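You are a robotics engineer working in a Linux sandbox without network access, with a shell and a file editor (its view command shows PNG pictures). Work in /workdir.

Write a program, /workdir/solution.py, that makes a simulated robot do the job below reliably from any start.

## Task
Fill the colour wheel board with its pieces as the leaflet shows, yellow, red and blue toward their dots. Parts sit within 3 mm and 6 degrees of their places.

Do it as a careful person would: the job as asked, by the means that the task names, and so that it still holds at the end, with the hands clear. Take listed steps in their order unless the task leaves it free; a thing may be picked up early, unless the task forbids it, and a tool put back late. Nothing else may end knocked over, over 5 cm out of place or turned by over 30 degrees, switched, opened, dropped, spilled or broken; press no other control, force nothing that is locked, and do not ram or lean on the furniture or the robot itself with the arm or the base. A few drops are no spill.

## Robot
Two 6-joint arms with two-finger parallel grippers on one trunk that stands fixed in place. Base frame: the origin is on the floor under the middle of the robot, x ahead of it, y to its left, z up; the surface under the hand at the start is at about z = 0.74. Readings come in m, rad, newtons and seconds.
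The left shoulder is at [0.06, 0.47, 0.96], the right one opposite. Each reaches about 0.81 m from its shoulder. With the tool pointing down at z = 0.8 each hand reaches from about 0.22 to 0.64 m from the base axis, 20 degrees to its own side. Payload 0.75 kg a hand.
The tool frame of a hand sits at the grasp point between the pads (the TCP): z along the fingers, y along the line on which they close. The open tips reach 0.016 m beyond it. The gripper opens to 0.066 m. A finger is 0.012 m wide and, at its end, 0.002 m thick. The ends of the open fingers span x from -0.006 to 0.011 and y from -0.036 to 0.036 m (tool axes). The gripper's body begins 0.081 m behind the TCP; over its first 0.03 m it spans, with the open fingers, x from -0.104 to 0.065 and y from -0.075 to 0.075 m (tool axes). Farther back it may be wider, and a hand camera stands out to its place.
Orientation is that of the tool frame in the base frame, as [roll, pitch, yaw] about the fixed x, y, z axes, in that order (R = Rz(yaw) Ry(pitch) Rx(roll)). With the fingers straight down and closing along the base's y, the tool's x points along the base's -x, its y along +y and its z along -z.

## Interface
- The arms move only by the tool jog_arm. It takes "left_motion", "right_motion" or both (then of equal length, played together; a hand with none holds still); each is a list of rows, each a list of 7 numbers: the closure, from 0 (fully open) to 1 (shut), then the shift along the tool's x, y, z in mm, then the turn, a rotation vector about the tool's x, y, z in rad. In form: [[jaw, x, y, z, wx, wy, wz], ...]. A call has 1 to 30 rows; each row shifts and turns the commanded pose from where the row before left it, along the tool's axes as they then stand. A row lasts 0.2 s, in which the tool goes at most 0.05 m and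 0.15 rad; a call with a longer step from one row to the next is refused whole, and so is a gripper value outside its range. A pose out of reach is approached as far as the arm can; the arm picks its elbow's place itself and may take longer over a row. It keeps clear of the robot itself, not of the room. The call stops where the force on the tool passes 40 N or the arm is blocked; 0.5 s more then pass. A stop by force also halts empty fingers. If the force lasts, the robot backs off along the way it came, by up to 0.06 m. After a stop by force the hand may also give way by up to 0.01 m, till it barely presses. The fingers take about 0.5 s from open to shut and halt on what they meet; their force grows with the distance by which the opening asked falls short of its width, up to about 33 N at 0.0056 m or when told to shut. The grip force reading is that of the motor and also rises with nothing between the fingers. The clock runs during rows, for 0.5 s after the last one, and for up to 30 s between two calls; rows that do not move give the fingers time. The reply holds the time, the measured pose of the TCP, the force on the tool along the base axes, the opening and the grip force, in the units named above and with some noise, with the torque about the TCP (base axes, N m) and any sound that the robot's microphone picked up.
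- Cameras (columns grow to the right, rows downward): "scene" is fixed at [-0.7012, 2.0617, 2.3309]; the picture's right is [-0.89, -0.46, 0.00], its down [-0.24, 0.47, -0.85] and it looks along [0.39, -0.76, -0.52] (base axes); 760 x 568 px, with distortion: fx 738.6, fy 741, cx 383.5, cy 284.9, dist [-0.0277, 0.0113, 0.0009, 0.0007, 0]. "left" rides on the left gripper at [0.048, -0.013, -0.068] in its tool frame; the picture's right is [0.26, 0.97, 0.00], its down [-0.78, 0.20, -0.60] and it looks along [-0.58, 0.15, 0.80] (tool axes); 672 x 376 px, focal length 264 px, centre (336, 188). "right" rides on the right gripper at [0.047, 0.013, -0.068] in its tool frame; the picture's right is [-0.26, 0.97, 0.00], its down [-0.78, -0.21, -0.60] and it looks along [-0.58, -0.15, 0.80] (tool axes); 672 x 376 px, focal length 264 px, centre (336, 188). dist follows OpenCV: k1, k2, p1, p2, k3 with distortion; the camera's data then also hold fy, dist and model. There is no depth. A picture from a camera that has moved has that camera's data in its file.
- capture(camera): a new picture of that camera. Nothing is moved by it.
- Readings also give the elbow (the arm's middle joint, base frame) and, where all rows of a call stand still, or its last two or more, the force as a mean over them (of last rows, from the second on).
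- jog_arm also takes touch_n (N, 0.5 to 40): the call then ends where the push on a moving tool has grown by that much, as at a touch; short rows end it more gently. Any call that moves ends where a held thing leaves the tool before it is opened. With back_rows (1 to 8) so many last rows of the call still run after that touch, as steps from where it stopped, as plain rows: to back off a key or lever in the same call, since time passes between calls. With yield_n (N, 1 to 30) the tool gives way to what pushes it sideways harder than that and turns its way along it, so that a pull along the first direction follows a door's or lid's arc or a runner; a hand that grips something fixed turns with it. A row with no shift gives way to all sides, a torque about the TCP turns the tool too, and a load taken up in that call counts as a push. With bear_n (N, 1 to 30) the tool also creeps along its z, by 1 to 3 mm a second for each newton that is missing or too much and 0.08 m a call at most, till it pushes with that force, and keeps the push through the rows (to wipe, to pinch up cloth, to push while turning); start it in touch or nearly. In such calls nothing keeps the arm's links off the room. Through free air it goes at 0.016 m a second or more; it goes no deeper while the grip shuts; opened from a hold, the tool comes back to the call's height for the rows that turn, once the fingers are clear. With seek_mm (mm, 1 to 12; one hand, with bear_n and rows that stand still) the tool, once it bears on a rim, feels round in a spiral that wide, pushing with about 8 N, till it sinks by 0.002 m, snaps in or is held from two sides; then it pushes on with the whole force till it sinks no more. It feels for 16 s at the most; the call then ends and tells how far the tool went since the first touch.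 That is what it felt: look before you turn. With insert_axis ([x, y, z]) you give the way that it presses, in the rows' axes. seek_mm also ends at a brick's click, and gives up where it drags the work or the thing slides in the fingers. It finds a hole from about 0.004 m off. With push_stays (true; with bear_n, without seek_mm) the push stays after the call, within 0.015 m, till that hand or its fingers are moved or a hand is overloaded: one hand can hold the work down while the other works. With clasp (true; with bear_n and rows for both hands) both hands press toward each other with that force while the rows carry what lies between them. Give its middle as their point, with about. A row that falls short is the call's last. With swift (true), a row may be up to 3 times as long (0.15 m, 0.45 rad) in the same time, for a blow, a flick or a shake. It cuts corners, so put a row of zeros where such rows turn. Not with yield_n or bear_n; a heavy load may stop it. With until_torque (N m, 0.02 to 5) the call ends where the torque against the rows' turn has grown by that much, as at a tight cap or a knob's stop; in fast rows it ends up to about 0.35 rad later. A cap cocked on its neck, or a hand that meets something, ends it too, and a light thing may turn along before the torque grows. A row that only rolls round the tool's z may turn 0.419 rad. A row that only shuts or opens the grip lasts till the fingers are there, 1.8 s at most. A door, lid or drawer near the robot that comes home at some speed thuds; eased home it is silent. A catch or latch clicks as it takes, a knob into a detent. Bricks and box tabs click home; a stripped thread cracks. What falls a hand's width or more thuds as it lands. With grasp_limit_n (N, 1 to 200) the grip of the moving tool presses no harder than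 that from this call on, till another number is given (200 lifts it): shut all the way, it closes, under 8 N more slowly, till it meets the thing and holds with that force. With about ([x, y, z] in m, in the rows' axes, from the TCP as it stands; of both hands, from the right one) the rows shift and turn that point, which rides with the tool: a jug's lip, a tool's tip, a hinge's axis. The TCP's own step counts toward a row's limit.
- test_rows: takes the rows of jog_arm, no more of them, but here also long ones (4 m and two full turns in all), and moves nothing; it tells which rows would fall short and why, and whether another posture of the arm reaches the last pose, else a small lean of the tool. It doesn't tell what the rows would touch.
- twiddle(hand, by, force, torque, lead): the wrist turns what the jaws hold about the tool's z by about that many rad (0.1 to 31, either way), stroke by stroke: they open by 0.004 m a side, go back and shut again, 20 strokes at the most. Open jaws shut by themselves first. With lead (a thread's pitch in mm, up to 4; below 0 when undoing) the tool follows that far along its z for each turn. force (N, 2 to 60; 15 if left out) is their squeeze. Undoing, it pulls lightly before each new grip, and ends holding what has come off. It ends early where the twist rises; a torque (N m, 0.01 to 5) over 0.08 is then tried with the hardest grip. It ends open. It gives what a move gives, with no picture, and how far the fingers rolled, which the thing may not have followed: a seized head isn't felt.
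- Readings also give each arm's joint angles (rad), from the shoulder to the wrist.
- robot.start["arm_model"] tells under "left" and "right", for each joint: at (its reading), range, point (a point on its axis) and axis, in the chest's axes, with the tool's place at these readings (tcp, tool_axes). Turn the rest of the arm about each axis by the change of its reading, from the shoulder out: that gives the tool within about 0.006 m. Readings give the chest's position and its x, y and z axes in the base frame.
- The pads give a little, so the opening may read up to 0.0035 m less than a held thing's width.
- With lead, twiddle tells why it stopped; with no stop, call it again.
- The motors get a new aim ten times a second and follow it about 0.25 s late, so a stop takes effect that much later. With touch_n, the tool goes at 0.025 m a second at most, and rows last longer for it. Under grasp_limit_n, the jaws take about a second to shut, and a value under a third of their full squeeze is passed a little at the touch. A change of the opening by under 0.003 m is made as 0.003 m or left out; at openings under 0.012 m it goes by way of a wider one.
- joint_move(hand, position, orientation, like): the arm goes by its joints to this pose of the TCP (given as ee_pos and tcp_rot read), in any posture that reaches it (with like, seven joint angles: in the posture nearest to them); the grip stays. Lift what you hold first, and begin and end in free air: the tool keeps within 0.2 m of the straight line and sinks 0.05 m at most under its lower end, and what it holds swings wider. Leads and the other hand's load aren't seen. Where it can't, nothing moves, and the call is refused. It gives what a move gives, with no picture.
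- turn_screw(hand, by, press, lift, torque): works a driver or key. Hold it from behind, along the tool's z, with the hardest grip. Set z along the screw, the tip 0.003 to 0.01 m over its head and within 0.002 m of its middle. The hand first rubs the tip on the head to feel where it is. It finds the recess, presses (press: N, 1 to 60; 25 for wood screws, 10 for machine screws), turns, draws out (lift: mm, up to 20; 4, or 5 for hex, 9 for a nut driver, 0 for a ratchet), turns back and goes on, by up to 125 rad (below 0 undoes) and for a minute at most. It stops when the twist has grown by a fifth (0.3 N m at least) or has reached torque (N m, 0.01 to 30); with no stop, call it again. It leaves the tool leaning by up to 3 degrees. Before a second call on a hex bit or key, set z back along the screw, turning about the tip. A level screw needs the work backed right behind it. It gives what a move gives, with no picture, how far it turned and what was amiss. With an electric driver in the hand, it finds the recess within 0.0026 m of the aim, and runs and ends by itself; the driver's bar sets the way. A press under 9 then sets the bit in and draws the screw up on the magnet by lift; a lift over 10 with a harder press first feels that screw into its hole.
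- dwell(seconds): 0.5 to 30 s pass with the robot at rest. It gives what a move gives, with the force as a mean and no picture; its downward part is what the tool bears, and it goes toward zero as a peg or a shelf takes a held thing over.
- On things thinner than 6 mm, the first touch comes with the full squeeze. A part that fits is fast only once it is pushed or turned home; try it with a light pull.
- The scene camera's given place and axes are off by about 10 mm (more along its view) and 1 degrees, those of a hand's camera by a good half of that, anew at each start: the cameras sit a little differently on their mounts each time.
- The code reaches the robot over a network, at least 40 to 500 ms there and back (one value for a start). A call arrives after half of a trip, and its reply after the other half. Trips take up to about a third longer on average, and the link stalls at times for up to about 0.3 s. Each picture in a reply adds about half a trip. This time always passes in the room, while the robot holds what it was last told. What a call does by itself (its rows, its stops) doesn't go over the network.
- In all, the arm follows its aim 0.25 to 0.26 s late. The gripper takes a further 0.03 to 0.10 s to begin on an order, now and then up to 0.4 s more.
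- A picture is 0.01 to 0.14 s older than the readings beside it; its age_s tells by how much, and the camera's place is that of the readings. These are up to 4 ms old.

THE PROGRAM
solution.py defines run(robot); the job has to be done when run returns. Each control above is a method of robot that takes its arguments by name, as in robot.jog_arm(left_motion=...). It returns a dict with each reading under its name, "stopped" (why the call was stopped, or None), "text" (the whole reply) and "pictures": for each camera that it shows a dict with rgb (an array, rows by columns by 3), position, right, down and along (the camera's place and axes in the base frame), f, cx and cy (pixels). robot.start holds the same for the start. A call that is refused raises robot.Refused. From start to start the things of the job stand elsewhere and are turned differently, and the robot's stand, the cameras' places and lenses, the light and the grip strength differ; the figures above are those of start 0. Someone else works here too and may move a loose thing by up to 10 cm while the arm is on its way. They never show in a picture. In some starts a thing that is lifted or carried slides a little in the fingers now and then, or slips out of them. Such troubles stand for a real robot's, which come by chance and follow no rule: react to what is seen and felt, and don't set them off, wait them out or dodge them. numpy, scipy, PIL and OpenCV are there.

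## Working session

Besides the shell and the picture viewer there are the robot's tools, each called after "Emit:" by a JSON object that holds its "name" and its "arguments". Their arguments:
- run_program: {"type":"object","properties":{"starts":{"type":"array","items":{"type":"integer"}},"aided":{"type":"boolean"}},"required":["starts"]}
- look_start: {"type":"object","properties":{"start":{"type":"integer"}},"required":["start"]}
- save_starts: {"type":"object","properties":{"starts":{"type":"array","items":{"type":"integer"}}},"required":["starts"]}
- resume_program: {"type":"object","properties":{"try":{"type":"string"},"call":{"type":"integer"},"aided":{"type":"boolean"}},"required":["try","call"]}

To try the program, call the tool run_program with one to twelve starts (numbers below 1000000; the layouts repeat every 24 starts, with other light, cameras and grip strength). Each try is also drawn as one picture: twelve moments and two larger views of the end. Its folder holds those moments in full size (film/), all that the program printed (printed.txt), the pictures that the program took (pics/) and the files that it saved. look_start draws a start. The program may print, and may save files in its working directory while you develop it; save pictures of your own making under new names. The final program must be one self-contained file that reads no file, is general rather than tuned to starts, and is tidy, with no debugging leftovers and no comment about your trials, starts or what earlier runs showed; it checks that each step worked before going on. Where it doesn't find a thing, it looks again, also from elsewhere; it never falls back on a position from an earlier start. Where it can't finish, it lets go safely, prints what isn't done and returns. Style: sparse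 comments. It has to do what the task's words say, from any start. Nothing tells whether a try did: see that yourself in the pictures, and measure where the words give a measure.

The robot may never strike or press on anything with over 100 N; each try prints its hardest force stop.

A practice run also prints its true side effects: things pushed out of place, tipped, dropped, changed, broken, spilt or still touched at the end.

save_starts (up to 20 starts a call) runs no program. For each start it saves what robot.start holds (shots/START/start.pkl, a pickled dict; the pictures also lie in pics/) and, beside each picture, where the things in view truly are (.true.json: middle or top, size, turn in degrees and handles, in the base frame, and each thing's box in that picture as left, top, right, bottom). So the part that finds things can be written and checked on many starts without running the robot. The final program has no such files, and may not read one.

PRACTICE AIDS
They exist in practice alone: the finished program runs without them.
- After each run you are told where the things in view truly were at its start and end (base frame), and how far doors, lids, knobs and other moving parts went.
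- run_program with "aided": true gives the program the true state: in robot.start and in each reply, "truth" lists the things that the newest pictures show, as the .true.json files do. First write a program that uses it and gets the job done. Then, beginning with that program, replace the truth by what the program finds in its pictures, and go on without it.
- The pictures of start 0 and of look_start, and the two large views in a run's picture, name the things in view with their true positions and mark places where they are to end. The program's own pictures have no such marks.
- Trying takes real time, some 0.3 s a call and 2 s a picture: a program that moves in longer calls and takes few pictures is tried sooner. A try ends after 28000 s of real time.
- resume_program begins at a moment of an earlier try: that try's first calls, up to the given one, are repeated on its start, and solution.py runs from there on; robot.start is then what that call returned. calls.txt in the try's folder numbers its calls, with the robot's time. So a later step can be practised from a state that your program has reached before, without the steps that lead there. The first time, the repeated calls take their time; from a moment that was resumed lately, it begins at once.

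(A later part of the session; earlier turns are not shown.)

```bash
cd /workdir && cat src/f_job.py
```

```text
# ---------------------------------------------------------------- the job

COARSE = np.array([1.5 * MM] * 3 + [1.5 * DEG] * 3)
FINE = np.array([.5 * MM] * 2 + [MM] + [DEG] * 2 + [.4 * DEG])
HOVER = np.array([MM] * 2 + [2.5 * MM] + [1.5 * DEG] * 2 + [.6 * DEG])
RESTING = np.array([.7 * MM] * 2 + [1.2 * MM] + [2 * DEG] * 2 + [.8 * DEG])
SWEEP = ((.3, .3, 0), (.48, .3, 0), (.66, .3, 0), (.48, .14, -90), (.48, .32, -90), (.48, .5, -90))
TRIES = 8
HARD_PUSH = 17


class Job:
    """A piece is loose (its pose known), lost, in a hand or placed (its pose in the board's frame known)."""

    def __init__(self, robot):
        self.arms = [Arm(robot, 'left'), Arm(robot, 'right')]
        self.views = [View(robot.start['pictures'][arm.hand], arm) for arm in self.arms]
        self.busy = set(self.arms)
        self.board = self.leaflet = self.ground = None
        self.loose, self.placed, self.last_seen, self.strays, self.landmarks = {}, {}, {}, [], []
        self.hues = {name: HUE[name[0]] for name in ORDER}
        self.paints = {name: .7 * np.exp(1j * hue * DEG) for name, hue in self.hues.items()}
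        self.name = self.holder = self.held = None
        self.failures, self.doubtful, self.inspected = Counter(), False, False

    # Moving about

    def standing(self):
        return {**self.loose, **{name: Thing(p.kind, self.board.pose @ p.pose) for name, p in self.placed.items()}}

    def relief(self, without=None):
        pieces = [piece for name, piece in self.standing().items() if name != without]
        return Relief(self.board.pose, pieces + self.strays, self.leaflet)

    def travel(self, arm, goal, opening=None):
        """Go up, across and down to the goal, with the other arm out of the way."""
        for other in self.busy - {arm}:
            self.park(other)
        self.busy.add(arm)
        self.move(arm, goal, opening)

    def move(self, arm, goal, opening=None):
        start = arm.tool()
        load = apply(self.held, body_hull(self.name[1])) if arm is self.holder else np.zeros((0, 3))
        low = CARRY_Z + (.015 if len(load) else 0)
        above = [raised(pose, max(low - pose[2, 3], 0)) for pose in (start, goal)]
        legs = [(arm.line(above[0]), .02)] if above[0][2, 3] > start[2, 3] + .004 else []
        legs.append((route(arm, *above, self.relief(), load), .035))
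        if above[1][2, 3] > goal[2, 3]:
            legs.append((arm.line(goal, above[1]), .015))
        arm.follow(legs, opening)

    def park(self, arm):
        self.move(arm, frame(HAND_DOWN, arm.shoulder + (.3, .06 * np.sign(arm.shoulder[1]), .04)))
        self.busy.discard(arm)

    def look_at(self, target, distance, yaw, arm=None):
        relief = self.relief()
        options = {a: vantage(a, target, distance, yaw * DEG, relief) for a in ([arm] if arm else self.arms)}
        arm = min(options, key=lambda a: options[a][1] - (a in self.busy))
        if options[arm][1] > 100:
            return None
        self.travel(arm, options[arm][0], None if self.holder else OPENING)
        return arm.look()

    # Finding things

    def clear_mask(self, view):
        mask = view.free()
        if view.arm is self.holder:
            view.cover_piece(mask, inv(view.arm.mount) @ self.held, self.name[1], 4)
        return mask

    def pieces_in(self, view, middle=(.5, 0), half=(.33, .7)):
        mask, seen = view.free(), inv(view.pose)
        view.cover(mask, seen @ self.board.pose, BOARD_HULL)
        view.cover(mask, seen @ self.leaflet.pose, self.leaflet.hull)
        for piece in self.placed.values():
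            view.cover_piece(mask, seen @ self.board.pose @ piece.pose, piece.kind)
        return find_pieces(view, mask, PIECE_Z, middle, half)

    def survey(self):
        """Find the board, the leaflet and the pieces, and learn from them where the hands truly are."""
        self.board = Thing('board', flat(rough_board(self.views), 0))
        self.leaflet = Leaflet(self.board, .025)
        self.landmarks, close, wide = [self.board], [], self.views[:2]
        for arm in sorted(self.arms, key=lambda a: abs(a.tool()[1, 3])):
            side, change = np.sign(arm.shoulder[1]), 15 * self.failures[None]
            for distance, yaw in ((.26, 0), (.22, -90), (.3, 50)):
                close.append(self.look_at(self.board.pose[:3, 3], distance, (yaw + change) * side, arm))
            for x, y, yaw in SWEEP:
                wide.append(self.look_at(np.array([x, y * side, TABLE_Z]), .42, yaw * side, arm))
            arm.seat = inv(fit_fingers([v for v in close + wide if v and v.arm is arm]).pose @ frame(pos=-FINGERTIP))
            arm.assume(arm.errors)
        self.views = [view for view in wide + close if view]
        self.find_board([view for view in close + wide if view])
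        self.leaflet = Leaflet(self.board)
        if not self.leaflet.locate(self.views) and not self.failures[None]:
            raise Setback('the leaflet was not found')
        pieces = gather([s for view in self.views for s in self.pieces_in(view)])
        self.loose = name_pieces(pieces, self.hues)
        self.strays = [piece for piece in pieces if piece not in self.loose.values() and piece.weight > .6]
        for name, piece in self.loose.items():
            self.hues[name], self.paints[name] = piece.hue, piece.paint
        self.landmarks += self.loose.values()
        calibrate(self.arms, self.landmarks)
        ground = [apply(p.pose, lift(OUTLINE[p.kind])) for p in self.loose.values()] + [apply(self.board.pose, BOARD_HULL)]
        self.ground, self.views = cv2.convexHull(np.float32(np.vstack(ground)[:, :2])), []
        note('survey', None, len(self.loose), len(self.strays), len(self.board.records), self.board.pose[:2, 3] * 1e3, yaw_of(self.board.pose) / DEG)  #DEV

    def find_board(self, views):
        board, found = self.board, []
        for view in views:
            known = sum(fit.view.arm is view.arm for fit in found)
            reach = (.02, .02, .009) if known > 1 else (.045, .045, .021)
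            turns = [0] if found else np.arange(-20, 40, 10) * DEG
            guesses = inv(view.pose) @ board.pose @ flat((0, 0, 0), turns)
            fits = [search_board(view, guess, view.free(), reach) for guess in guesses if norm(guess[:3, 3]) < .5]
            best = max(filter(None, fits), key=lambda f: f.support, default=None)
            if best and best.score > .55 and best.support > 120:
                board.pose = board.pose if found else level(best, BOARD_Z)
                board.record(best)
                found.append(best)
                calibrate(self.arms, self.landmarks)
        sixths = dots_turn(found)
        if sixths is None:
            raise Setback('the board and its dots were not found')
        spin = flat((0, 0, 0), 60 * DEG * sixths)
        board.pose, both = board.pose @ spin, np.kron(np.eye(2), spin[:3, :3])
        board.records = [(arm, q, inv(spin) @ unseen, weights @ both) for arm, q, unseen, weights in board.records]

    def board_in(self, view, guess=None):
        """The board in a picture, if it can be made out."""
        mask, start = self.clear_mask(view), inv(view.pose) @ (self.board.pose if guess is None else guess)
        for piece in self.loose.values():
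            view.cover_piece(mask, inv(view.pose) @ piece.pose, piece.kind)
        model, sigma = board_model(view, start, mask, self.placed), [3 * MM] * 2 + [MM] + [.2 * DEG] * 2 + [DEG]
        fit = Fit(view, start, model, sigma, (8, 6, 4, 3, 2, 2))
        if fit.score < .45:
            fits = [Fit(view, start @ frame(pos=5 * MM * way), model, sigma, (6, 4, 3, 2, 2), start) for way in RING[::4]]
            fit = max([fit] + fits, key=lambda f: f.support)
        note('board', fit, fit.support, untwist(inv(start) @ fit.pose) * DEVS)  #DEV
        return fit if fit.score > .33 and fit.support > 20 else None

    def lose(self, name, where):
        self.loose.pop(name, None)
        self.last_seen[name] = lift(where[:2], PIECE_Z)

    def settle_at(self, name, fit):
        """Note where a piece lies that may be tilted, or on the board."""
        pose = fit.world
        on_table = lean_of(pose) < 5 * DEG and pose[2, 3] < PIECE_Z + 5 * MM
        self.loose[name] = Thing(name[1], level(fit, PIECE_Z) if on_table else pose)

    def recount(self, view, wanted):
        """Take note of the pieces that a picture shows in new places on the table."""
        pieces, hues = gather(self.pieces_in(view)), {n: h for n, h in self.hues.items() if n not in self.placed}
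        for name, known in self.loose.items():
            for piece in pieces:
                alike = piece.kind == known.kind and hue_gap(piece.hue, hues[name]) < 20
                if alike and apart(piece.pose, known.pose) < .012:
                    pieces.remove(piece)
                    del hues[name]
                    break
        for name, piece in name_pieces(pieces, hues, wanted).items():
            if hue_gap(piece.hue, hues[name]) < (7 if name in self.loose else 20):
                self.loose[name] = piece
                self.strays = [stray for stray in self.strays if apart(stray.pose, piece.pose) > .015]
                note('recount', None, name, piece.pose[:2, 3] * 1e3, piece.weight)  #DEV

    def search(self, view, name):
        """Look for a piece's paint wherever no other piece accounts for it."""
        mask, camera, paint = view.free(), view.pose, self.paints[name]
        view.cover(mask, inv(camera) @ self.leaflet.pose, self.leaflet.hull)
        for other, piece in self.standing().items():
            if likeness(self.paints[other], paint) > .3:
                view.cover_piece(mask, inv(camera) @ piece.pose, piece.kind, 1)
        painted = cv2.morphologyEx(np.uint8(paint_map(view, paint, mask) > .5), cv2.MORPH_OPEN, np.ones((4, 4)))
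        _, _, stats, middles = cv2.connectedComponentsWithStats(painted)
        found, spread = [], np.diag([5 * MM] * 2 + [7 * MM] + [14 * DEG] * 2 + [6 * DEG])
        for area, uv in sorted(zip(stats[1:, 4], middles[1:]), key=lambda blob: -blob[0])[:4]:
            ray = camera[:3, :3] @ np.r_[(uv - view.centre) / view.f, 1]
            low, high = ((z - camera[2, 3]) / min(ray[2], -.1) for z in (PIECE_Z + 4 * MM, BOARD_Z + 12 * MM))
            depth = high if norm((camera[:3, 3] + high * ray - self.board.pose[:3, 3])[:2]) < RIM_R else low
            if 3e-4 < area * (depth / view.f) ** 2 < 7e-3 and depth < .4:
                guesses = inv(camera) @ flat(camera[:3, 3] + depth * ray, YAWS)
                found.append(search_piece(view, name[1], paint, mask, guesses, spread))
                note('search', found[-1].fit, found[-1].score, found[-1].hue, found[-1].fit.world[:3, 3] * 1e3, lean_of(found[-1].fit.world) / DEG)  #DEV
        found = [s for s in found if s.score > .4 and s.shown > .5 and hue_gap(s.hue, self.hues[name]) < 18]
        if found:
            self.settle_at(name, max(found, key=lambda s: s.score).fit)

    def find(self, name):
        """Look for a lost piece where it was last, on the board, and then all over the table."""
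        board, change = self.board.pose[:3, 3], 25 * self.failures[name]
        last = self.last_seen.get(name, board)
        stops = [(last, .22, 0), (last, .32, 80), (last, .32, -80), (board, .26, 0), (board, .26, -90), (board, .26, 90)]
        stops += [(np.array([x, y * side, TABLE_Z]), .32, yaw * side) for side in (-1, 1) for x, y, yaw in SWEEP]
        for target, distance, yaw in stops:
            view = self.look_at(target, distance, yaw + change % 50)
            if view:
                self.recount(view, name)
            if view and name not in self.loose:
                self.search(view, name)
            if name in self.loose:
                return
        self.failures[name] += 2
        raise Setback('it was not found')

    # Planning

    def free_spots(self, kind, relief, step=.03):
        """Places among the pieces where one more has room, each with the turns at which it has."""
        rim = apply(flat((0, 0, 0), YAWS), grown(kind, 6 * MM))
        for spot in lift(grid(.45 + span(.24, step), span(.39, step)), PIECE_Z):
            if cv2.pointPolygonTest(self.ground, tuple(spot[:2]), True) > .008:
                free = np.flatnonzero(relief.clearance(spot + rim) > .004)
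                if len(free) and min(norm((spot - arm.shoulder)[:2]) for arm in self.arms) < .62:
                    yield spot, free

    def relays(self, kind, relief, puts, step):
        """For each grasp, the least cost of getting the piece home, and where to lay it down first."""
        goals, costs = [None], [np.full(puts.shape, np.inf)]
        for spot, free in self.free_spots(kind, relief, step):
            here = np.float32([grasp_costs(arm, frame(pos=spot), relief) for arm in self.arms])
            goals += [flat(spot, YAWS[k]) for k in free]
            costs += [np.roll(here, -k, 1) for k in free]
        costs, onward = np.float32(costs), np.float32(puts)
        for _ in range(3):
            through = costs + (costs + onward).min((1, 2, 3), keepdims=True) + 2
            through[0] = puts
            onward = through.min(0)
        return onward, np.array(goals + [None], object)[through.argmin(0)]

    def plan(self, name, fussy):
        """Arm, grasp and goal for a piece's next move: its pocket (None), or a free spot on the way there."""
        relief, pose, pocket = self.relief(name), self.loose[name].pose, self.board.pose @ seat(name)
        # After a setback another grasp is preferred.
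        whim = min(self.failures[name], 2) * np.random.default_rng(self.failures[name]).random((2, len(YAWS), 1))
        picks = np.array([grasp_costs(arm, pose, relief) for arm in self.arms]) + whim
        puts = np.array([put_costs(arm, pocket, name[1], relief) for arm in self.arms])
        onward, goals = puts, np.full(puts.shape, None)
        for step, bearable in ((.03, puts.min() + (3 if fussy else 15)), (.015, puts.min() + 15)):
            if (picks + onward).min() > bearable:
                onward, goals = self.relays(name[1], relief, puts, step)
        best = np.unravel_index((picks + onward).argmin(), picks.shape)
        note('plan', None, name, self.arms[best[0]].hand, np.array([(picks + onward).min(), TILTS[best[2]] / DEG, best[1] * 10]), goals[best] is not None)  #DEV
        if picks[best] + onward[best] > 100:
            self.lose(name, pose[:3, 3])
            raise Setback('no grasp is in reach')
        return self.arms[best[0]], GRASPS[best[1:]], goals[best]

    # Handling

    def sight(self, view, name):
        """A loose piece in a close picture: as it was known to lie, or shifted on the table, or any way."""
        piece, kind, mask = self.loose[name], name[1], view.free()
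        start, others = inv(view.pose) @ piece.pose, [p for n, p in self.standing().items() if n != name]

        def merit(sighting):
            pose = sighting.fit.world
            alone = all(apart(pose, other.pose) > .012 or abs(pose - other.pose)[2, 3] > .005 for other in others)
< truncated lines 265-266 >
...e and sighting.shown > .4)

        sigma = [4 * MM] * 3 + [DEG + lean_of(piece.pose) / 2] * 2 + [5 * DEG]
        seen = [Sighting(kind, fit_piece(view, kind, start, mask, sigma, (12, 8, 5, 3, 2, 1.5)), mask)]
        if piece.pose[2, 3] == PIECE_Z and merit(seen[0]) < .7:
            seen += self.pieces_in(view, piece.pose[:2, 3], (.03, .03))
        best = max(seen, key=merit)
        if merit(best) < .7:
            free = search_piece(view, kind, self.paints[name], mask, start, np.diag([5 * MM] * 3 + [8 * DEG] * 3))
            best = free if merit(free) > merit(best) + .2 else best
        note('pick', best.fit, len(seen), best in seen, merit(best), best.hue - self.hues[name], untwist(inv(piece.pose) @ best.fit.world) * DEVS)  #DEV
        if merit(best) < .33:
            self.lose(name, piece.pose[:3, 3])
            raise Setback('it is not where it was')
        return best

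    def pick(self, name, arm, grasp):
        """Look at a piece closely, take it by its knob and lift it."""
        piece = self.loose[name]
        self.travel(arm, piece.pose @ grasp @ LOOK_BACK, READY)
        sighting = self.sight(arm.look(), name)
        self.settle_at(name, sighting.fit)
        change = untwist(inv(piece.pose) @ self.loose[name].pose)
        if norm(change[:3]) > 12 * MM or norm(change[3:]) > 15 * DEG:
            raise Setback('it does not lie as it did')
        if sighting.score > .5 and piece in self.landmarks and norm(change[:3]) < 6 * MM:
            piece.record(sighting.fit)
        calibrate(self.arms, self.landmarks)
        self.settle_at(name, sighting.fit)
        self.paints[name], pose = sighting.paint, self.loose[name].pose
        arm.follow([(arm.line(raised(pose @ grasp, 2.5 * MM)), .012)])
        arm.settle(pose @ grasp, COARSE, 3)
        held = inv(arm.tool()) @ pose
        arm.grip(0)
        if not 8 * MM < arm.width < 14 * MM:
            raise Setback('the fingers missed the knob')
        # The fingers have drawn the knob into their middle and set it upright between them.
        held = frame(about(0, np.arctan2(-held[1, 2], -held[2, 2]))) @ held
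        held[1, 3] -= apply(held, 8 * MM * UP[None])[0, 1]
        self.holder, self.held = arm, held
        del self.loose[name]
        arm.follow([(arm.line(raised(arm.tool(), max(CARRY_Z - pose[2, 3], .04))), .02)])
        self.look_held()

    def check_held(self, view):
        """See how the piece sits in the fingers; False if it has turned in them."""
        if view.width < 6 * MM:
            raise Setback('it has slipped out of the fingers')
        sighting = fit_held(view, self.name[1], self.paints[self.name], self.held)
        change = untwist(inv(self.held) @ view.arm.mount @ sighting.fit.pose)
        note('held', sighting.fit, sighting.score, change * DEVS, view.width * 1e3)  #DEV
        if sighting.score > .28:
            self.held = view.arm.mount @ sighting.fit.pose
        return sighting.score > .28 and norm(change[3:]) < 10 * DEG

    def look_held(self):
        view = self.holder.look()
        if not self.check_held(view):
            raise Setback('it does not sit in the fingers as it did')
        return view

    def release(self):
        arm = self.holder
        arm.relax()
        self.holder = None
        arm.grip(READY)

    def hover(self):
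        """Bring the piece just over its pocket, by sight. Returns the pose that it is to end in."""
        arm, board, entry = self.holder, self.board.pose, seat(self.name) @ ENTRY[self.name[1]]
        if strain(arm, board @ entry @ inv(self.held), self.relief(), 2) > 100:
            raise Setback('its pocket is out of reach as it is held')
        self.travel(arm, at_carry_height(board @ entry) @ inv(self.held))
        if fit := self.board_in(self.look_held()):
            board = fit.world
            if fit.score > .45:
                self.board.record(fit)
        arm.follow([(arm.line(raised(board @ entry, 13 * MM) @ inv(self.held)), .012)])
        if fit := self.board_in(self.look_held(), board):
            board = fit.world
        arm.settle(raised(board @ entry, 7.5 * MM) @ inv(self.held), HOVER, 4)
        return board @ seat(self.name)

    def enter(self, place):
        """Toe into the pocket, along it to its end, and down flat. True if the piece then lies on its floor."""
        arm, held, kind = self.holder, self.held, self.name[1]
        toe, way = TOE[kind], np.sign(TOE[kind][0])
        push = way * place[:3, 0]

        def off(pose):
            return inv(pose) @ arm.tool() @ held

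        def toe_off():
            """How far the toe is beyond, beside and above its place."""
            return (apply(off(place), toe[None])[0] - toe) * (way, 1, 1)

        def step(tag):  #DEV
            note(tag, None, toe_off() * 1e3, untwist(off(place))[2:] * DEVS[2:], arm.q.round(3).tolist()[1:5] * (tag == 'level'))  #DEV
        step('above')  #DEV
        for _ in range(3):
            arm.creep(arm.miss(place @ ENTRY[kind] @ inv(held)), FINE, rows=4)
            step('entry')  #DEV
            if toe_off()[2] < POCKET - 2.4 * MM or arm.bearing > HARD_PUSH:
                break
        if toe_off()[2] > POCKET - .8 * MM:
            return False
        for _ in range(3):
            ahead, _, height = toe_off()
            slide = max(-ahead, 0) * push - max(height - 2.5 * MM, 0) * UP
            arm.creep(np.r_[slide, 0, 0, 0], FINE * (1, 1, .7, 2, 2, 1), 1.2 * push, 4)
            step('slid')  #DEV
            if toe_off()[0] > -MM:
                break
        if not -2.5 * MM < toe_off()[0] < 4.5 * MM:
            return False
        landing = place @ LANDINGS[kind][landing_costs(arm, place, kind, inv(held), self.relief()).argmin()]
        arm.ease(landing @ shift(way * toe_off()[0], toe_off()[1], 0) @ inv(held))
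        step('level')  #DEV
        for _ in range(4):
            height = off(landing)[2, 3]
            if (height < 1.2 * MM and lean_of(off(landing)) < 3 * DEG) or arm.bearing > HARD_PUSH:
                break
            arm.creep(np.r_[0, 0, -max(height, 0), arm.miss(landing @ inv(held))[3:5], 0], FINE, -1.5 * UP, 3)
            step('press')  #DEV
        if off(landing)[2, 3] > 3.6 * MM:
            return False
        if kind != 'segment':
            # The hexagon has play, so its pieces are set straight just above its floor.
            ahead = max(toe_off()[0] - 1.4 * MM, MM)
            arm.relax()
            arm.settle(landing @ shift(ahead, 0, 1.5 * MM) @ inv(held), RESTING, 7)
            step('rest')  #DEV
        return True

    def insert(self):
        name, arm = self.name, self.holder
        for _ in range(3):
            place = self.hover()
            if self.enter(place):
                break
            arm.relax()
        else:
            self.doubtful = True
            raise Setback('it does not go into its pocket')
        self.release()
        self.placed[name], self.inspected = Thing(name[1], seat(name)), False
        self.doubtful |= name == HEXAGON[-1]
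        arm.follow([(arm.line(place @ inv(self.held) @ LOOK_BACK), .015)])
        if not self.check_seated(name, self.board_in(arm.look(), place @ inv(seat(name))), 2.1 * MM):
            raise Setback('it does not lie as it should in its pocket')

    def glances(self, name):
        for yaw in (0, -75, 75):
            if view := self.look_at((self.board.pose @ seat(name))[:3, 3], .17, yaw):
                yield self.board_in(view)

    def check_seated(self, name, first, play):
        """Judge a placed piece by this fit of the board, and from more sides if in doubt. If it fails it is loose."""
        offsets, perches, proof = [], [], 0
        for fit in filter(None, itertools.chain([first], self.glances(name))):
            view, place = fit.view, fit.pose @ seat(name)
            mask = view.free()
            for other, piece in self.placed.items():
                if other != name:
                    view.cover(mask, fit.pose @ piece.pose, KNOB_HULL)
            if view.sample(mask, view.project(place, TOP_POINTS[name[1]])).mean() < .6:
                continue
            sunk, free, more = fit_seated(view, name[1], place, self.paints[name], mask)
            proof += more
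            offsets.append(untwist(inv(place) @ sunk.fit.pose))
            if free.score > .35:
                perches.append(inv(place) @ free.fit.pose)
            offset = np.median(offsets, 0)
            if proof > 0 and norm(offset[:2]) < (play if name in HEXAGON else 4 * MM) and abs(offset[5]) < 4 * DEG:
                self.placed[name].pose = seat(name) @ twist(offset * (name in HEXAGON))
                return True
        if not offsets:
            return True
        pocket = self.board.pose @ self.placed.pop(name).pose
        self.lose(name, pocket[:3, 3])
        if proof > 0 or perches:
            corners = [apply(pose, body_hull(name[1])) for pose in perches]
            spread = [sum(norm(a - b) for b in corners) for a in corners]
            pose = twist(offset) if proof > 0 else perches[np.argmin(spread)]
            self.loose[name] = Thing(name[1], self.board.pose @ seat(name) @ pose)
        return False

    def inspect(self):
        """Look the whole board over from several sides."""
        self.doubtful, self.inspected = False, True
        stops = (((0, .03, 0), -80), ((0, -.03, 0), 80), ((-.02, 0, 0), 0))
        views = [self.look_at(self.board.pose[:3, 3] + offset, .2, yaw) for offset, yaw in stops]
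        fits = list(filter(None, map(self.board_in, filter(None, views))))
        for name in list(self.placed):
            steepest = min(fits, key=lambda f: norm((f.pose @ seat(name))[:3, 3]), default=None)
            if self.failures[name] < 2 * TRIES - 2 and not self.check_seated(name, steepest, 2.4 * MM):
                self.failures[name] += 2
                print(f'{" ".join(name).capitalize()}: it does not lie as it should in its pocket.')

    def put_down(self, goal):
        arm, name = self.holder, self.name
        self.travel(arm, raised(goal, 14 * MM) @ inv(self.held))
        before = self.held
        if not self.check_held(arm.look()):
            goal = goal @ inv(before) @ self.held
            goal = raised(goal, TABLE_Z - apply(goal, body_hull(name[1]))[:, 2].min())
        for _ in range(3):
            arm.creep(arm.miss(goal @ inv(self.held)), COARSE, -2 * UP, 4)
            pose = arm.tool() @ self.held
            note('down', None, untwist(inv(goal) @ pose) * DEVS)  #DEV
            if pose[2, 3] < goal[2, 3] + 2 * MM:
                break
        if pose[2, 3] > goal[2, 3] + 7 * MM:
            self.strays.append(Thing(name[1], goal))
            raise Setback('something lies under it')
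        self.release()
        self.loose[name] = Thing(name[1], flat(lift(pose[:2, 3], PIECE_Z), yaw_of(pose)))

    def set_aside(self):
        """Lay the held piece on the nearest free spot, as level as the hand can."""
        arm, relief, kind = self.holder, self.relief(), self.name[1]
        turns = frame((TURNS @ self.held[:3, :3]).reshape(-1, 3, 3))
        turns = turns[lean_of(turns) < lean_of(turns).min() + 25 * DEG]
        turns[:, 2, 3] = TABLE_Z - apply(turns, body_hull(kind))[..., 2].min(1)
        steps = np.round(yaw_of(turns) / YAWS[1]) % len(YAWS)
        goals = np.array([shift(*spot[:2], 0) @ pose for spot, free in self.free_spots(kind, relief)
                          for pose in turns[np.isin(steps, free)]])
        if not len(goals):
            raise Setback('there is no room to lay it down')
        cost = sum(strain(arm, raised(goals, z) @ inv(self.held), relief) for z in (0, .06))
        self.put_down(goals[np.argmin(cost + 10 * apart(goals, arm.tool()) + 30 * lean_of(goals))])

    def back_off(self):
        """After a setback: see what the fingers still hold, and take the hand up out of the way."""
        if self.holder and self.holder.width < 6 * MM:
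            self.lose(self.name, (self.holder.tool() @ self.held)[:3, 3])
            self.holder = None
        for arm in self.busy:
            if arm is not self.holder and arm.opening < READY:
                arm.grip(READY)
            if arm.tool()[2, 3] < CARRY_Z:
                arm.follow([(arm.line(raised(arm.tool(), CARRY_Z + .01 - arm.tool()[2, 3])), .015)])

    def advance(self):
        """Do the next thing that the job needs. False when nothing is left to do."""
        # A piece that has used up its tries gets as many again after all the others.
        left = [name for limit in (TRIES, 2 * TRIES) for name in ORDER
                if name not in self.placed and self.failures[name] < limit]
        if self.holder:
            self.set_aside()
        elif self.ground is None:
            self.survey()
        elif self.doubtful or not (left or self.inspected):
            self.name = None
            self.inspect()
        elif left:
            self.name = name = left[0]
            if name not in self.loose:
                self.find(name)
            for moves in range(5):
                arm, grasp, goal = self.plan(name, moves == 0)
                self.pick(name, arm, grasp)
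                if goal is None:
                    self.insert()
                    note('truth', None, truth_of(name))  #DEV
                    return True
                self.put_down(goal)
            raise Setback('its pocket stays out of reach')
        else:
            return False
        return True

    def work(self):
        troubled = False
        while self.failures[None] < 4 and max(self.failures.values(), default=0) < 2 * TRIES + 5:
            try:
                if troubled:
                    self.back_off()
                troubled = False
                if not self.advance():
                    return
            except (Setback, np.linalg.LinAlgError) as why:
                print(f'{" ".join(self.name or ["board"]).capitalize()}: {why}.')
                note('SETBACK', None, self.name, why)  #DEV
                self.failures[self.name] += 1
                troubled = True

    def finish(self):
        """Let go of what is held, take the hands clear and tell what is not done."""
        for arm in list(self.busy):
            try:
                if arm is self.holder:
                    tool = arm.tool()
                    load = apply(tool @ self.held, body_hull(self.name[1]))
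                    arm.follow([(arm.line(raised(tool, -self.relief().clearance(load))), .01)])
                    self.release()
                self.park(arm)
            except Setback as why:
                print(f'The {arm.hand} hand could not be taken clear: {why}.')
        missing = [' '.join(name) for name in ORDER if name not in self.placed]
        print('Not in their places: ' + ', '.join(missing) if missing else 'All 18 pieces lie in their places.')


def run(robot):
    job = Job(robot)
    try:
        job.work()
    finally:
        job.finish()
```

```bash
cd /workdir && grep -n joint_move runs/021_start1444/calls.txt; n=$(grep joint_move runs/021_start1444/calls.txt | tail -1 | cut -d' ' -f1); sed -n "$((n-22)),$((n+22))p" runs/021_start1444/calls.txt | tr '\n' ';'; echo; ls runs/021_start1444/pics | grep png | tr '\n' ' '; ls runs/021_start1444/film
```

```text
1:1 0.9 s joint_move
2:2 2.0 s joint_move
387:387 796.0 s joint_move
365 760.0 s jog_arm;366 760.4 s capture;367 763.0 s jog_arm;368 764.5 s jog_arm;369 765.9 s jog_arm;370 767.4 s jog_arm;371 768.7 s jog_arm;372 770.9 s jog_arm;373 771.3 s capture;374 775.7 s jog_arm;375 776.0 s capture;376 778.5 s jog_arm;377 778.8 s capture;378 780.8 s jog_arm;379 782.2 s jog_arm;380 783.6 s jog_arm;381 785.5 s jog_arm;382 787.3 s jog_arm;383 789.2 s jog_arm;384 791.1 s jog_arm;385 793.0 s jog_arm;386 794.9 s jog_arm;387 796.0 s joint_move;388 798.1 s jog_arm;389 802.6 s jog_arm;390 803.0 s capture;391 805.2 s jog_arm;392 806.7 s jog_arm;393 808.8 s jog_arm;394 814.9 s jog_arm;395 819.7 s jog_arm;396 820.1 s capture;397 822.6 s jog_arm;398 824.1 s jog_arm;399 825.5 s jog_arm;400 827.0 s jog_arm;401 828.4 s jog_arm;402 830.6 s jog_arm;403 831.0 s capture;404 834.2 s jog_arm;405 834.5 s capture;406 836.9 s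 jog_arm;407 837.2 s capture;408 839.0 s jog_arm;409 840.8 s jog_arm;
000_left.png 000_right.png 000_scene.png 006_right.png 009_right.png 012_right.png 014_right.png 017_right.png 019_right.png 022_right.png 024_right.png 027_right.png 031_left.png 033_left.png 036_left.png 038_left.png 041_left.png 043_left.png 046_left.png 048_left.png 051_left.png 055_right.png 063_right.png 065_right.png 073_left.png 079_left.png 082_left.png 084_left.png 099_left.png 103_right.png 110_right.png 112_right.png 120_left.png 125_left.png 128_left.png 130_left.png 145_left.png 149_right.png 156_right.png 158_right.png 160_right.png 181_right.png 185_left.png 191_left.png 193_left.png 195_left.png 212_left.png 216_left.png 222_left.png 226_left.png 228_left.png 238_left.png 241_left.png 247_left.png 250_left.png 252_left.png 267_left.png 269_left.png 271_left.png 273_left.png 275_left.png 279_right.png 284_right.png 287_right.png 294_left.png 299_left.png 301_left.png 304_left.png 320_left.png 324_right.png 329_right.png 331_right.png 333_right.png 343_right.png 346_left.png 351_left.png 353_left.png 355_left.png 370_left.png 373_right.png 380_right.png 382_right.png 389_left.png 394_left.png 397_left.png 399_left.png 408_left.png 411_right.png 418_right.png 421_right.png 423_right.png 436_right.png 443_left.png 450_left.png 452_left.png 454_left.png 462_left.png 467_right.png 472_right.png 475_right.png 477_right.png 488_right.png 492_left.png 496_left.png 498_left.png 500_left.png 513_left.png 515_left.png 520_left.png 522_left.png 524_left.png 532_left.png 534_left.png 539_left.png 541_left.png 543_left.png 555_left.png 558_right.png 563_right.png 565_right.png 567_right.png 579_right.png 581_right.png 587_right.png 589_right.png 591_right.png 599_right.png 602_left.png 607_left.png 610_left.png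 612_left.png 621_left.png 623_left.png 625_left.png 627_left.png 629_left.png 631_left.png 633_left.png 635_left.png 637_left.png 639_left.png 643_right.png 00_0s.png
01_39s.png
02_113s.png
03_143s.png
04_201s.png
05_290s.png
06_403s.png
07_560s.png
08_771s.png
09_907s.png
10_1064s.png
11_1190s.png
```

```bash
cd /workdir && cat > dev/cap.py <<'EOF'
"""python dev/cap.py RUN call call ...  montage of the pictures of these capture calls (final-build runs)"""
import sys, os, cv2, numpy as np
run = 'runs/' + sys.argv[1]
caps = [int(l.split()[0]) for l in open(run + '/calls.txt') if 'capture' in l]
pics = sorted(p for p in os.listdir(run + '/pics') if p.endswith('png') and not p.startswith('000'))
m = dict(zip(caps, pics))
if len(sys.argv) == 2:
    print(m); sys.exit()
ims = []
for c in map(int, sys.argv[2:]):
    im = cv2.imread(f'{run}/pics/{m[c]}')
    cv2.putText(im, f'{c} {m[c]}', (5, 18), 0, .6, (0, 0, 255), 2)
    ims.append(im)
while len(ims) % 2: ims.append(ims[0] * 0)
cv2.imwrite('v/a.png', np.vstack([np.hstack(ims[i:i + 2]) for i in range(0, len(ims), 2)]))
print(len(caps), len(pics))
EOF
OMP_NUM_THREADS=1 python dev/cap.py 021_start1444 373 375 377 390 396 403
```

```text
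139 139
```

View /workdir/v/a.png

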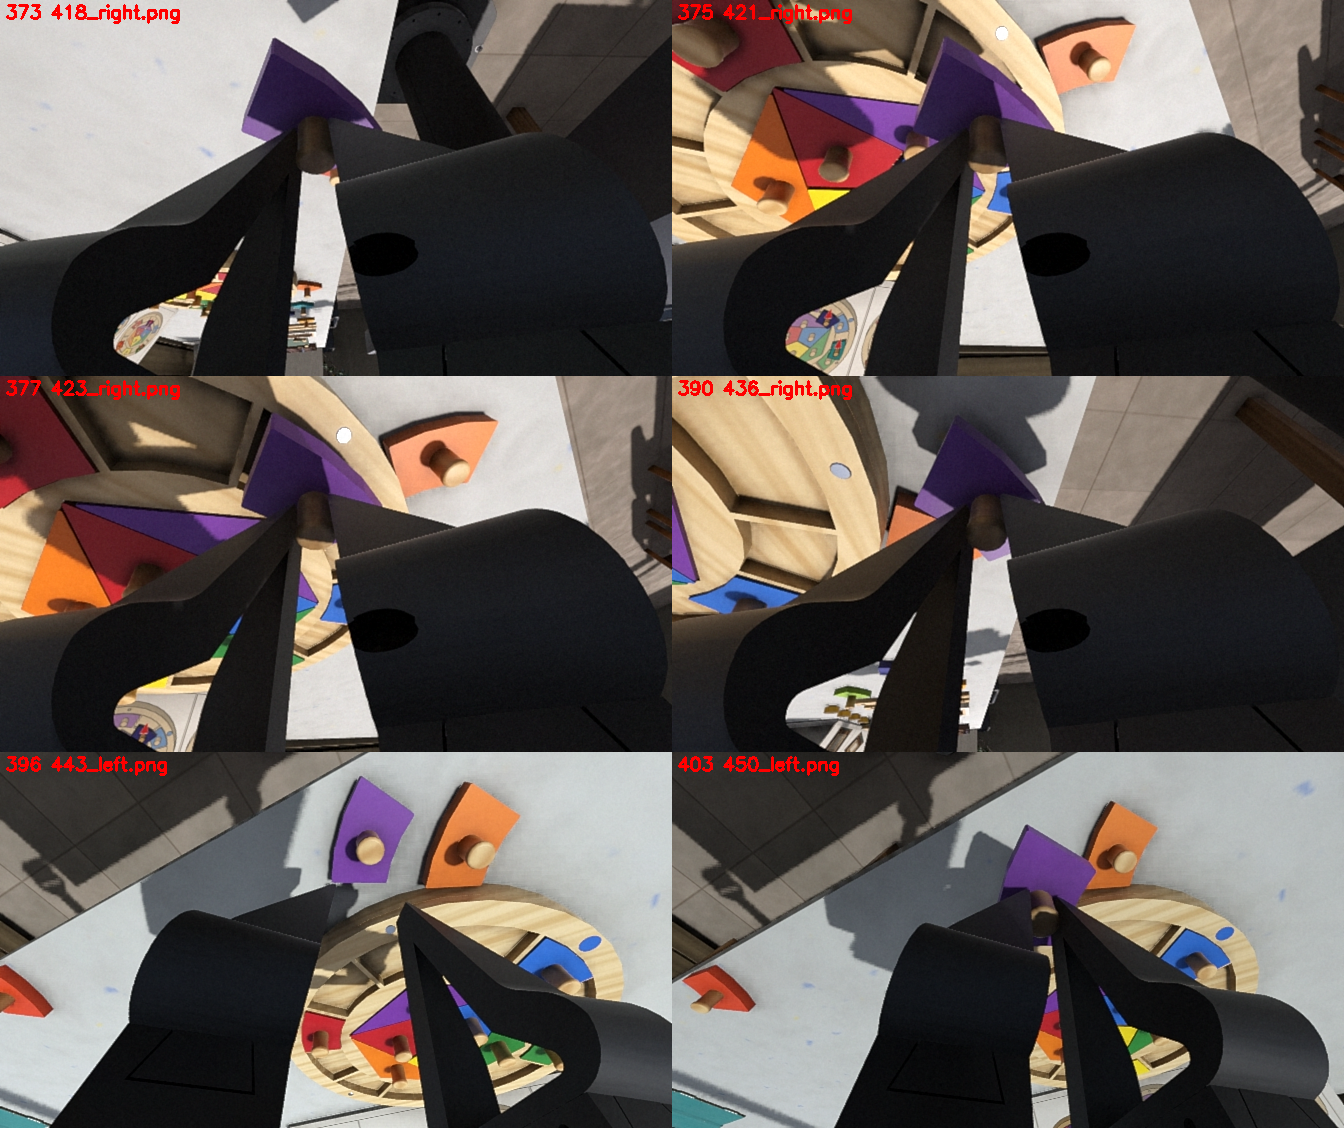

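```bash
cd /workdir && cat > dev/seq.py <<'EOF'
"""python dev/seq.py RUN [from to]  small montage of all pictures of a final-build run"""
import sys, os, cv2, numpy as np
run = 'runs/' + sys.argv[1]
caps = [int(l.split()[0]) for l in open(run + '/calls.txt') if 'capture' in l]
pics = sorted(p for p in os.listdir(run + '/pics') if p.endswith('png') and not p.startswith('000'))
lo, hi = (int(a) for a in sys.argv[2:4]) if len(sys.argv) > 2 else (0, 9999)
w = int(sys.argv[4]) if len(sys.argv) > 4 else 168
cols = 1512 // w
ims = []
for c, p in zip(caps, pics):
    if lo <= c <= hi:
        im = cv2.imread(f'{run}/pics/{p}')[:260, 110:560]
        im = cv2.resize(im, (w, w * 260 // 450), interpolation=cv2.INTER_AREA)
        cv2.putText(im, f'{c}{p[4]}', (2, 12), 0, .45, (0, 0, 255), 2)
        ims.append(im)
while len(ims) % cols: ims.append(ims[0] * 0)
cv2.imwrite('v/a.png', np.vstack([np.hstack(ims[i:i + cols]) for i in range(0, len(ims), cols)]))
EOF
OMP_NUM_THREADS=1 python dev/seq.py 021_start1808 370 640 168
```

```text
(no output)
```

View /workdir/v/a.png

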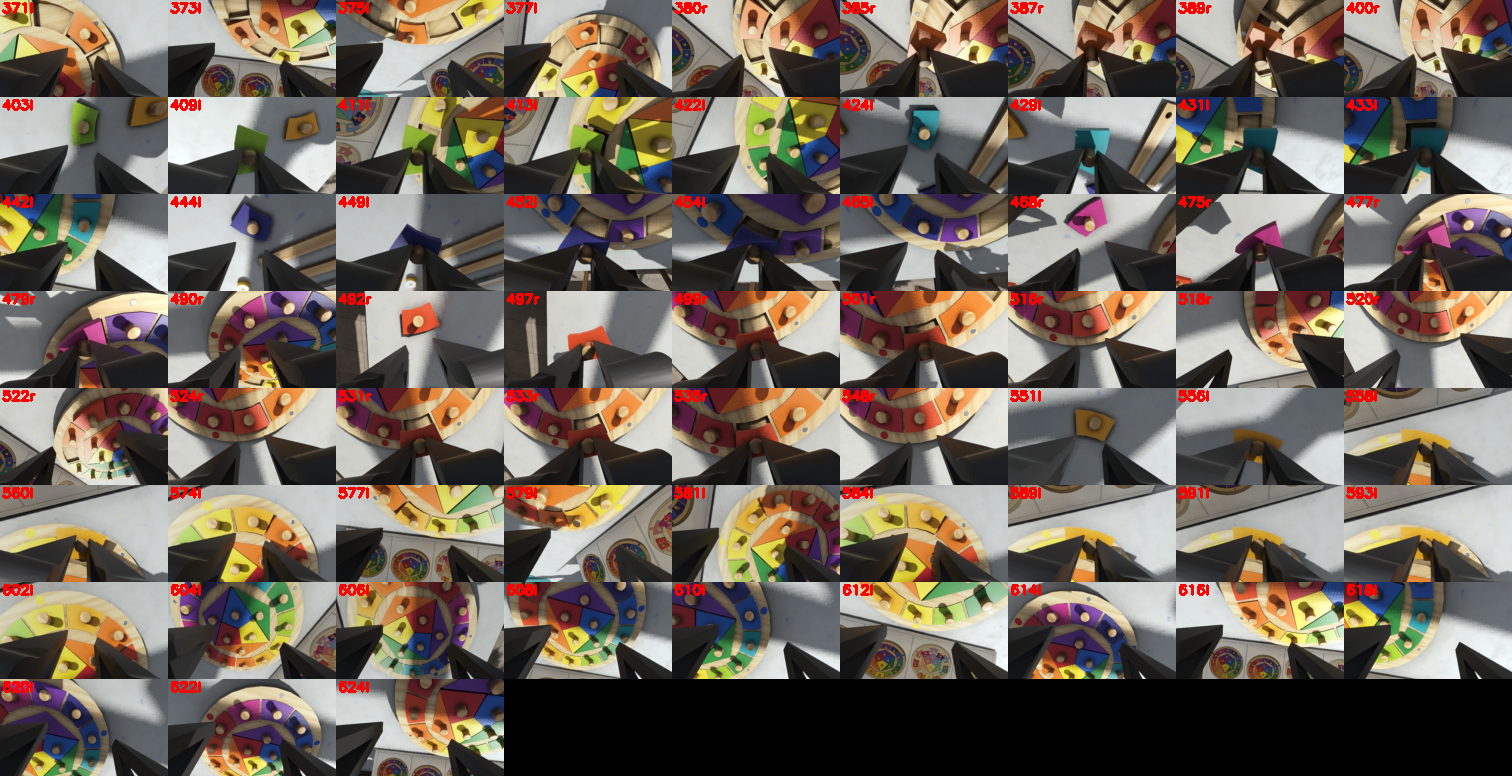

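```bash
cd /workdir && OMP_NUM_THREADS=1 python dev/cap.py 021_start1808 371 400 516 548 574 602
```

```text
155 155
```

View /workdir/v/a.png

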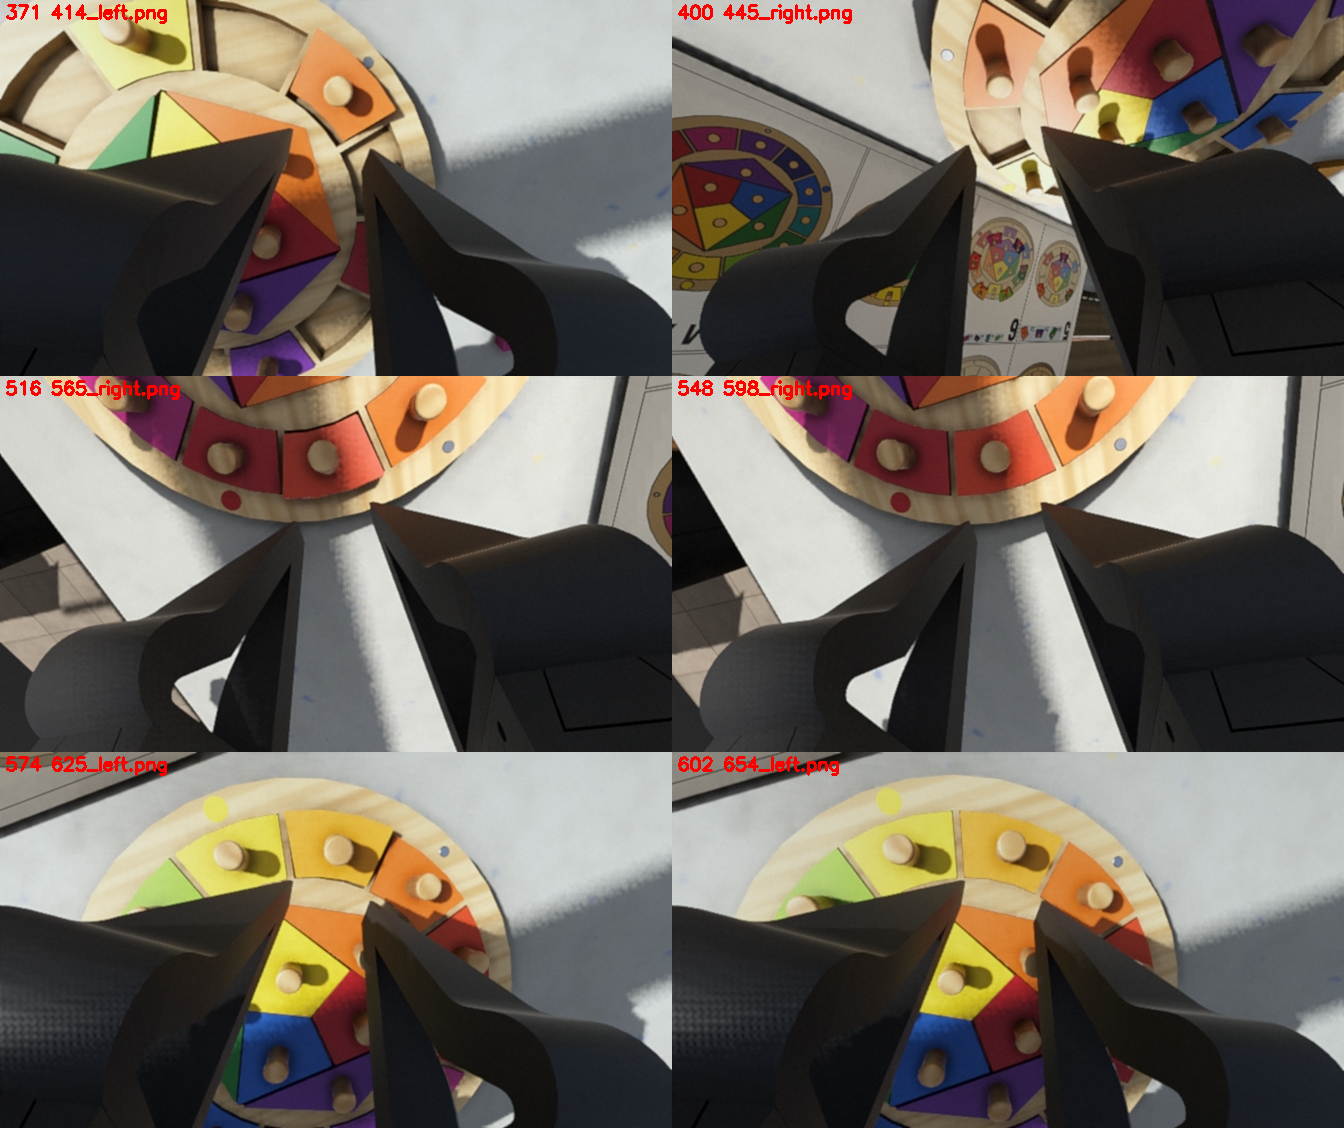

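```bash
cd /workdir && OMP_NUM_THREADS=1 python dev/seq.py 021_start1687 515 585 252
```

```text
(no output)
```

View /workdir/v/a.png

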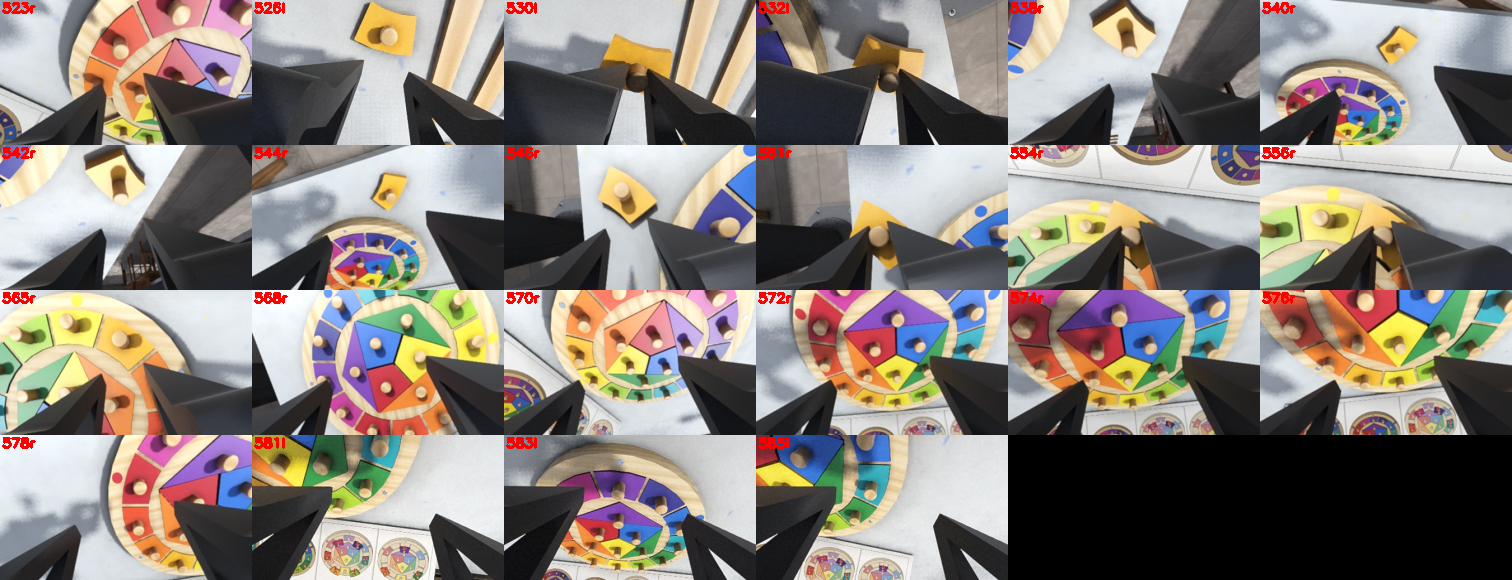

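```bash
cd /workdir && OMP_NUM_THREADS=1 python dev/seq.py 020_start240 420 540 168 && cp v/a.png v/b.png && OMP_NUM_THREADS=1 python dev/seq.py 020_start981 330 450 168 && python -c "
import cv2,numpy as np
a,b=cv2.imread('v/b.png'),cv2.imread('v/a.png')
cv2.imwrite('v/a.png',np.vstack([a,np.full((8,a.shape[1],3),255,np.uint8),b]))"
```

```text
(no output)
```

View /workdir/v/a.png

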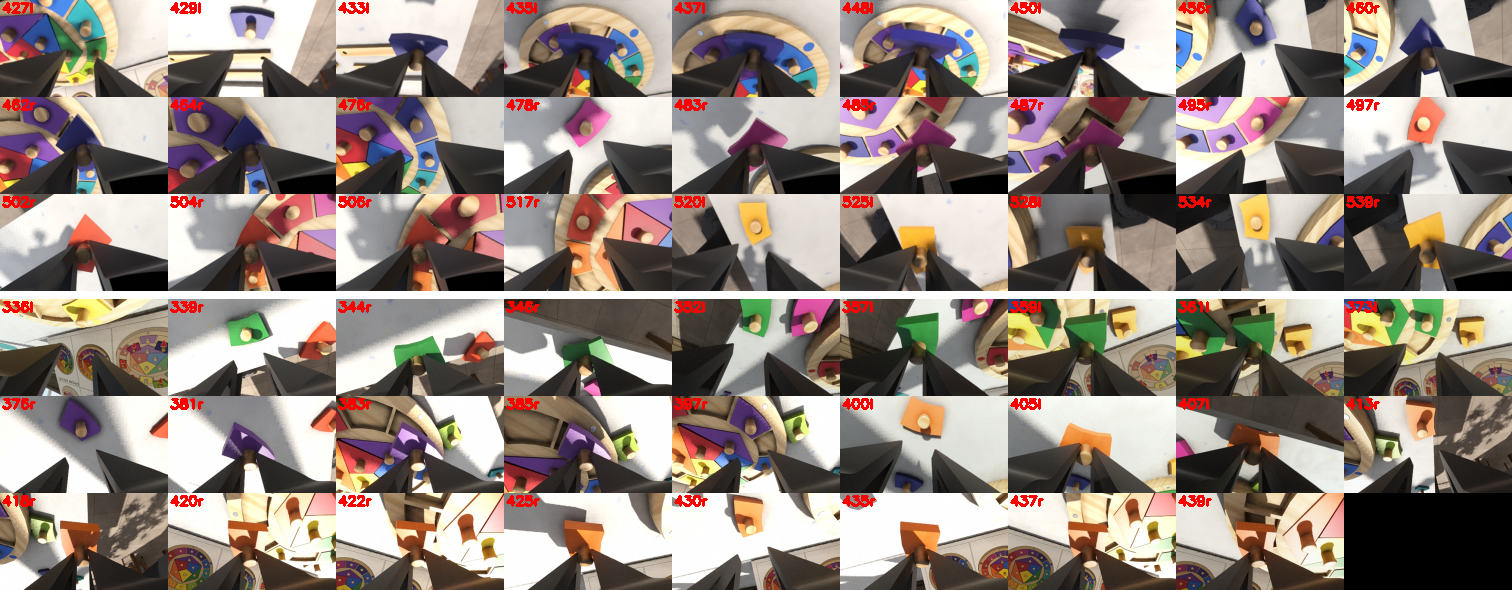

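```bash
cd /workdir && cat dev/z_log.py; ls runs | tr '\n' ' '; cp solution.py dev/final_v5.py
cat > solution.py <<'EOF'
def run(robot):
    for k, v in robot.start.items():
        if k.startswith('right') or k in ('time', 'stopped'):
            print(k, v)
EOF
```

```text
import pickle as _pk, time as _tm
np.set_printoptions(suppress=True, linewidth=200, precision=2)
def _pack(r):
    return dict(r, pictures={c: dict(p, rgb=cv2.imencode('.png', np.asarray(p['rgb']))[1]) for c, p in (r.get('pictures') or {}).items()})
class _Rec:
    def __init__(s, robot):
        s._r = robot; s.start = robot.start; s.Refused = robot.Refused; s.log = [('start', {}, _pack(robot.start))]; s.time = 0; s.truth = {}
        s._see(robot.start)
    def _see(s, r):
        s.time = r.get('time', s.time)
        for t in r.get('truth') or []: s.truth[t['name']] = t
    def __getattr__(s, name):
        def call(**kw):
            try: r = getattr(s._r, name)(**kw)
            except s.Refused as e:
                s.log.append((name, kw, str(e))); raise
            s._see(r); s.log.append((name, kw, _pack(r)))
            if r.get('stopped'): print('STOP', len(s.log) - 1, r['stopped'])
            return r
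        return call
    def save(s):
        _pk.dump(s.log, open('log.pkl', 'wb'))
_run = run
def run(robot):
    global REC
    REC = _Rec(robot); t0 = _tm.time()
    try: _run(REC)
    finally:
        REC.save(); print('calls', len(REC.log), 'sim', REC.time, 'real', round(_tm.time() - t0), 'cpu', round(_tm.process_time()), 'MB', __import__('resource').getrusage(0).ru_maxrss // 1024)
_NOTES = open('notes.txt', 'w')
def note(tag, fit=None, *a):
    k = len(REC.log) - 1
    s = f'{k} {tag} ' + (f'{fit.score:.2f}/{fit.count} ' if fit else '') + ' '.join(str(np.round(x, 1)) if isinstance(x, np.ndarray) else f'{x:.4g}' if isinstance(x, float) else str(x) for x in a)
    print(s, file=_NOTES, flush=True)
DEVS = np.array([1e3, 1e3, 1e3, 57.3, 57.3, 57.3])
def truth_of(name):
    t = REC.truth.get(' '.join(name)); return t and (t['centre'], t['yaw'], t['tilt'])
003_start5 004_start0 005_start0 006_start0 006_start24 007_start0 008_start0 008_start24 009_start0 010_start0 011_start0 011_start12 011_start17 011_start22 011_start3 011_start5 012_start0 012_start22 013_start0 013_start14 013_start18 013_start21 013_start5 013_start6 014_start14 014_start6 015_start14 017_start1 017_start14 017_start18 017_start21 017_start22 017_start23 017_start3 017_start7 018_start50 018_start52 018_start56 018_start57 018_start58 018_start59 018_start61 018_start63 019_start60 019_start64 019_start65 019_start67 019_start68 019_start69 019_start71 020_start1102 020_start240 020_start363 020_start486 020_start609 020_start734 020_start858 020_start981 021_start1201 021_start1322 021_start1444 021_start1565 021_start1687 021_start1808 021_start1930 021_start2051 
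```

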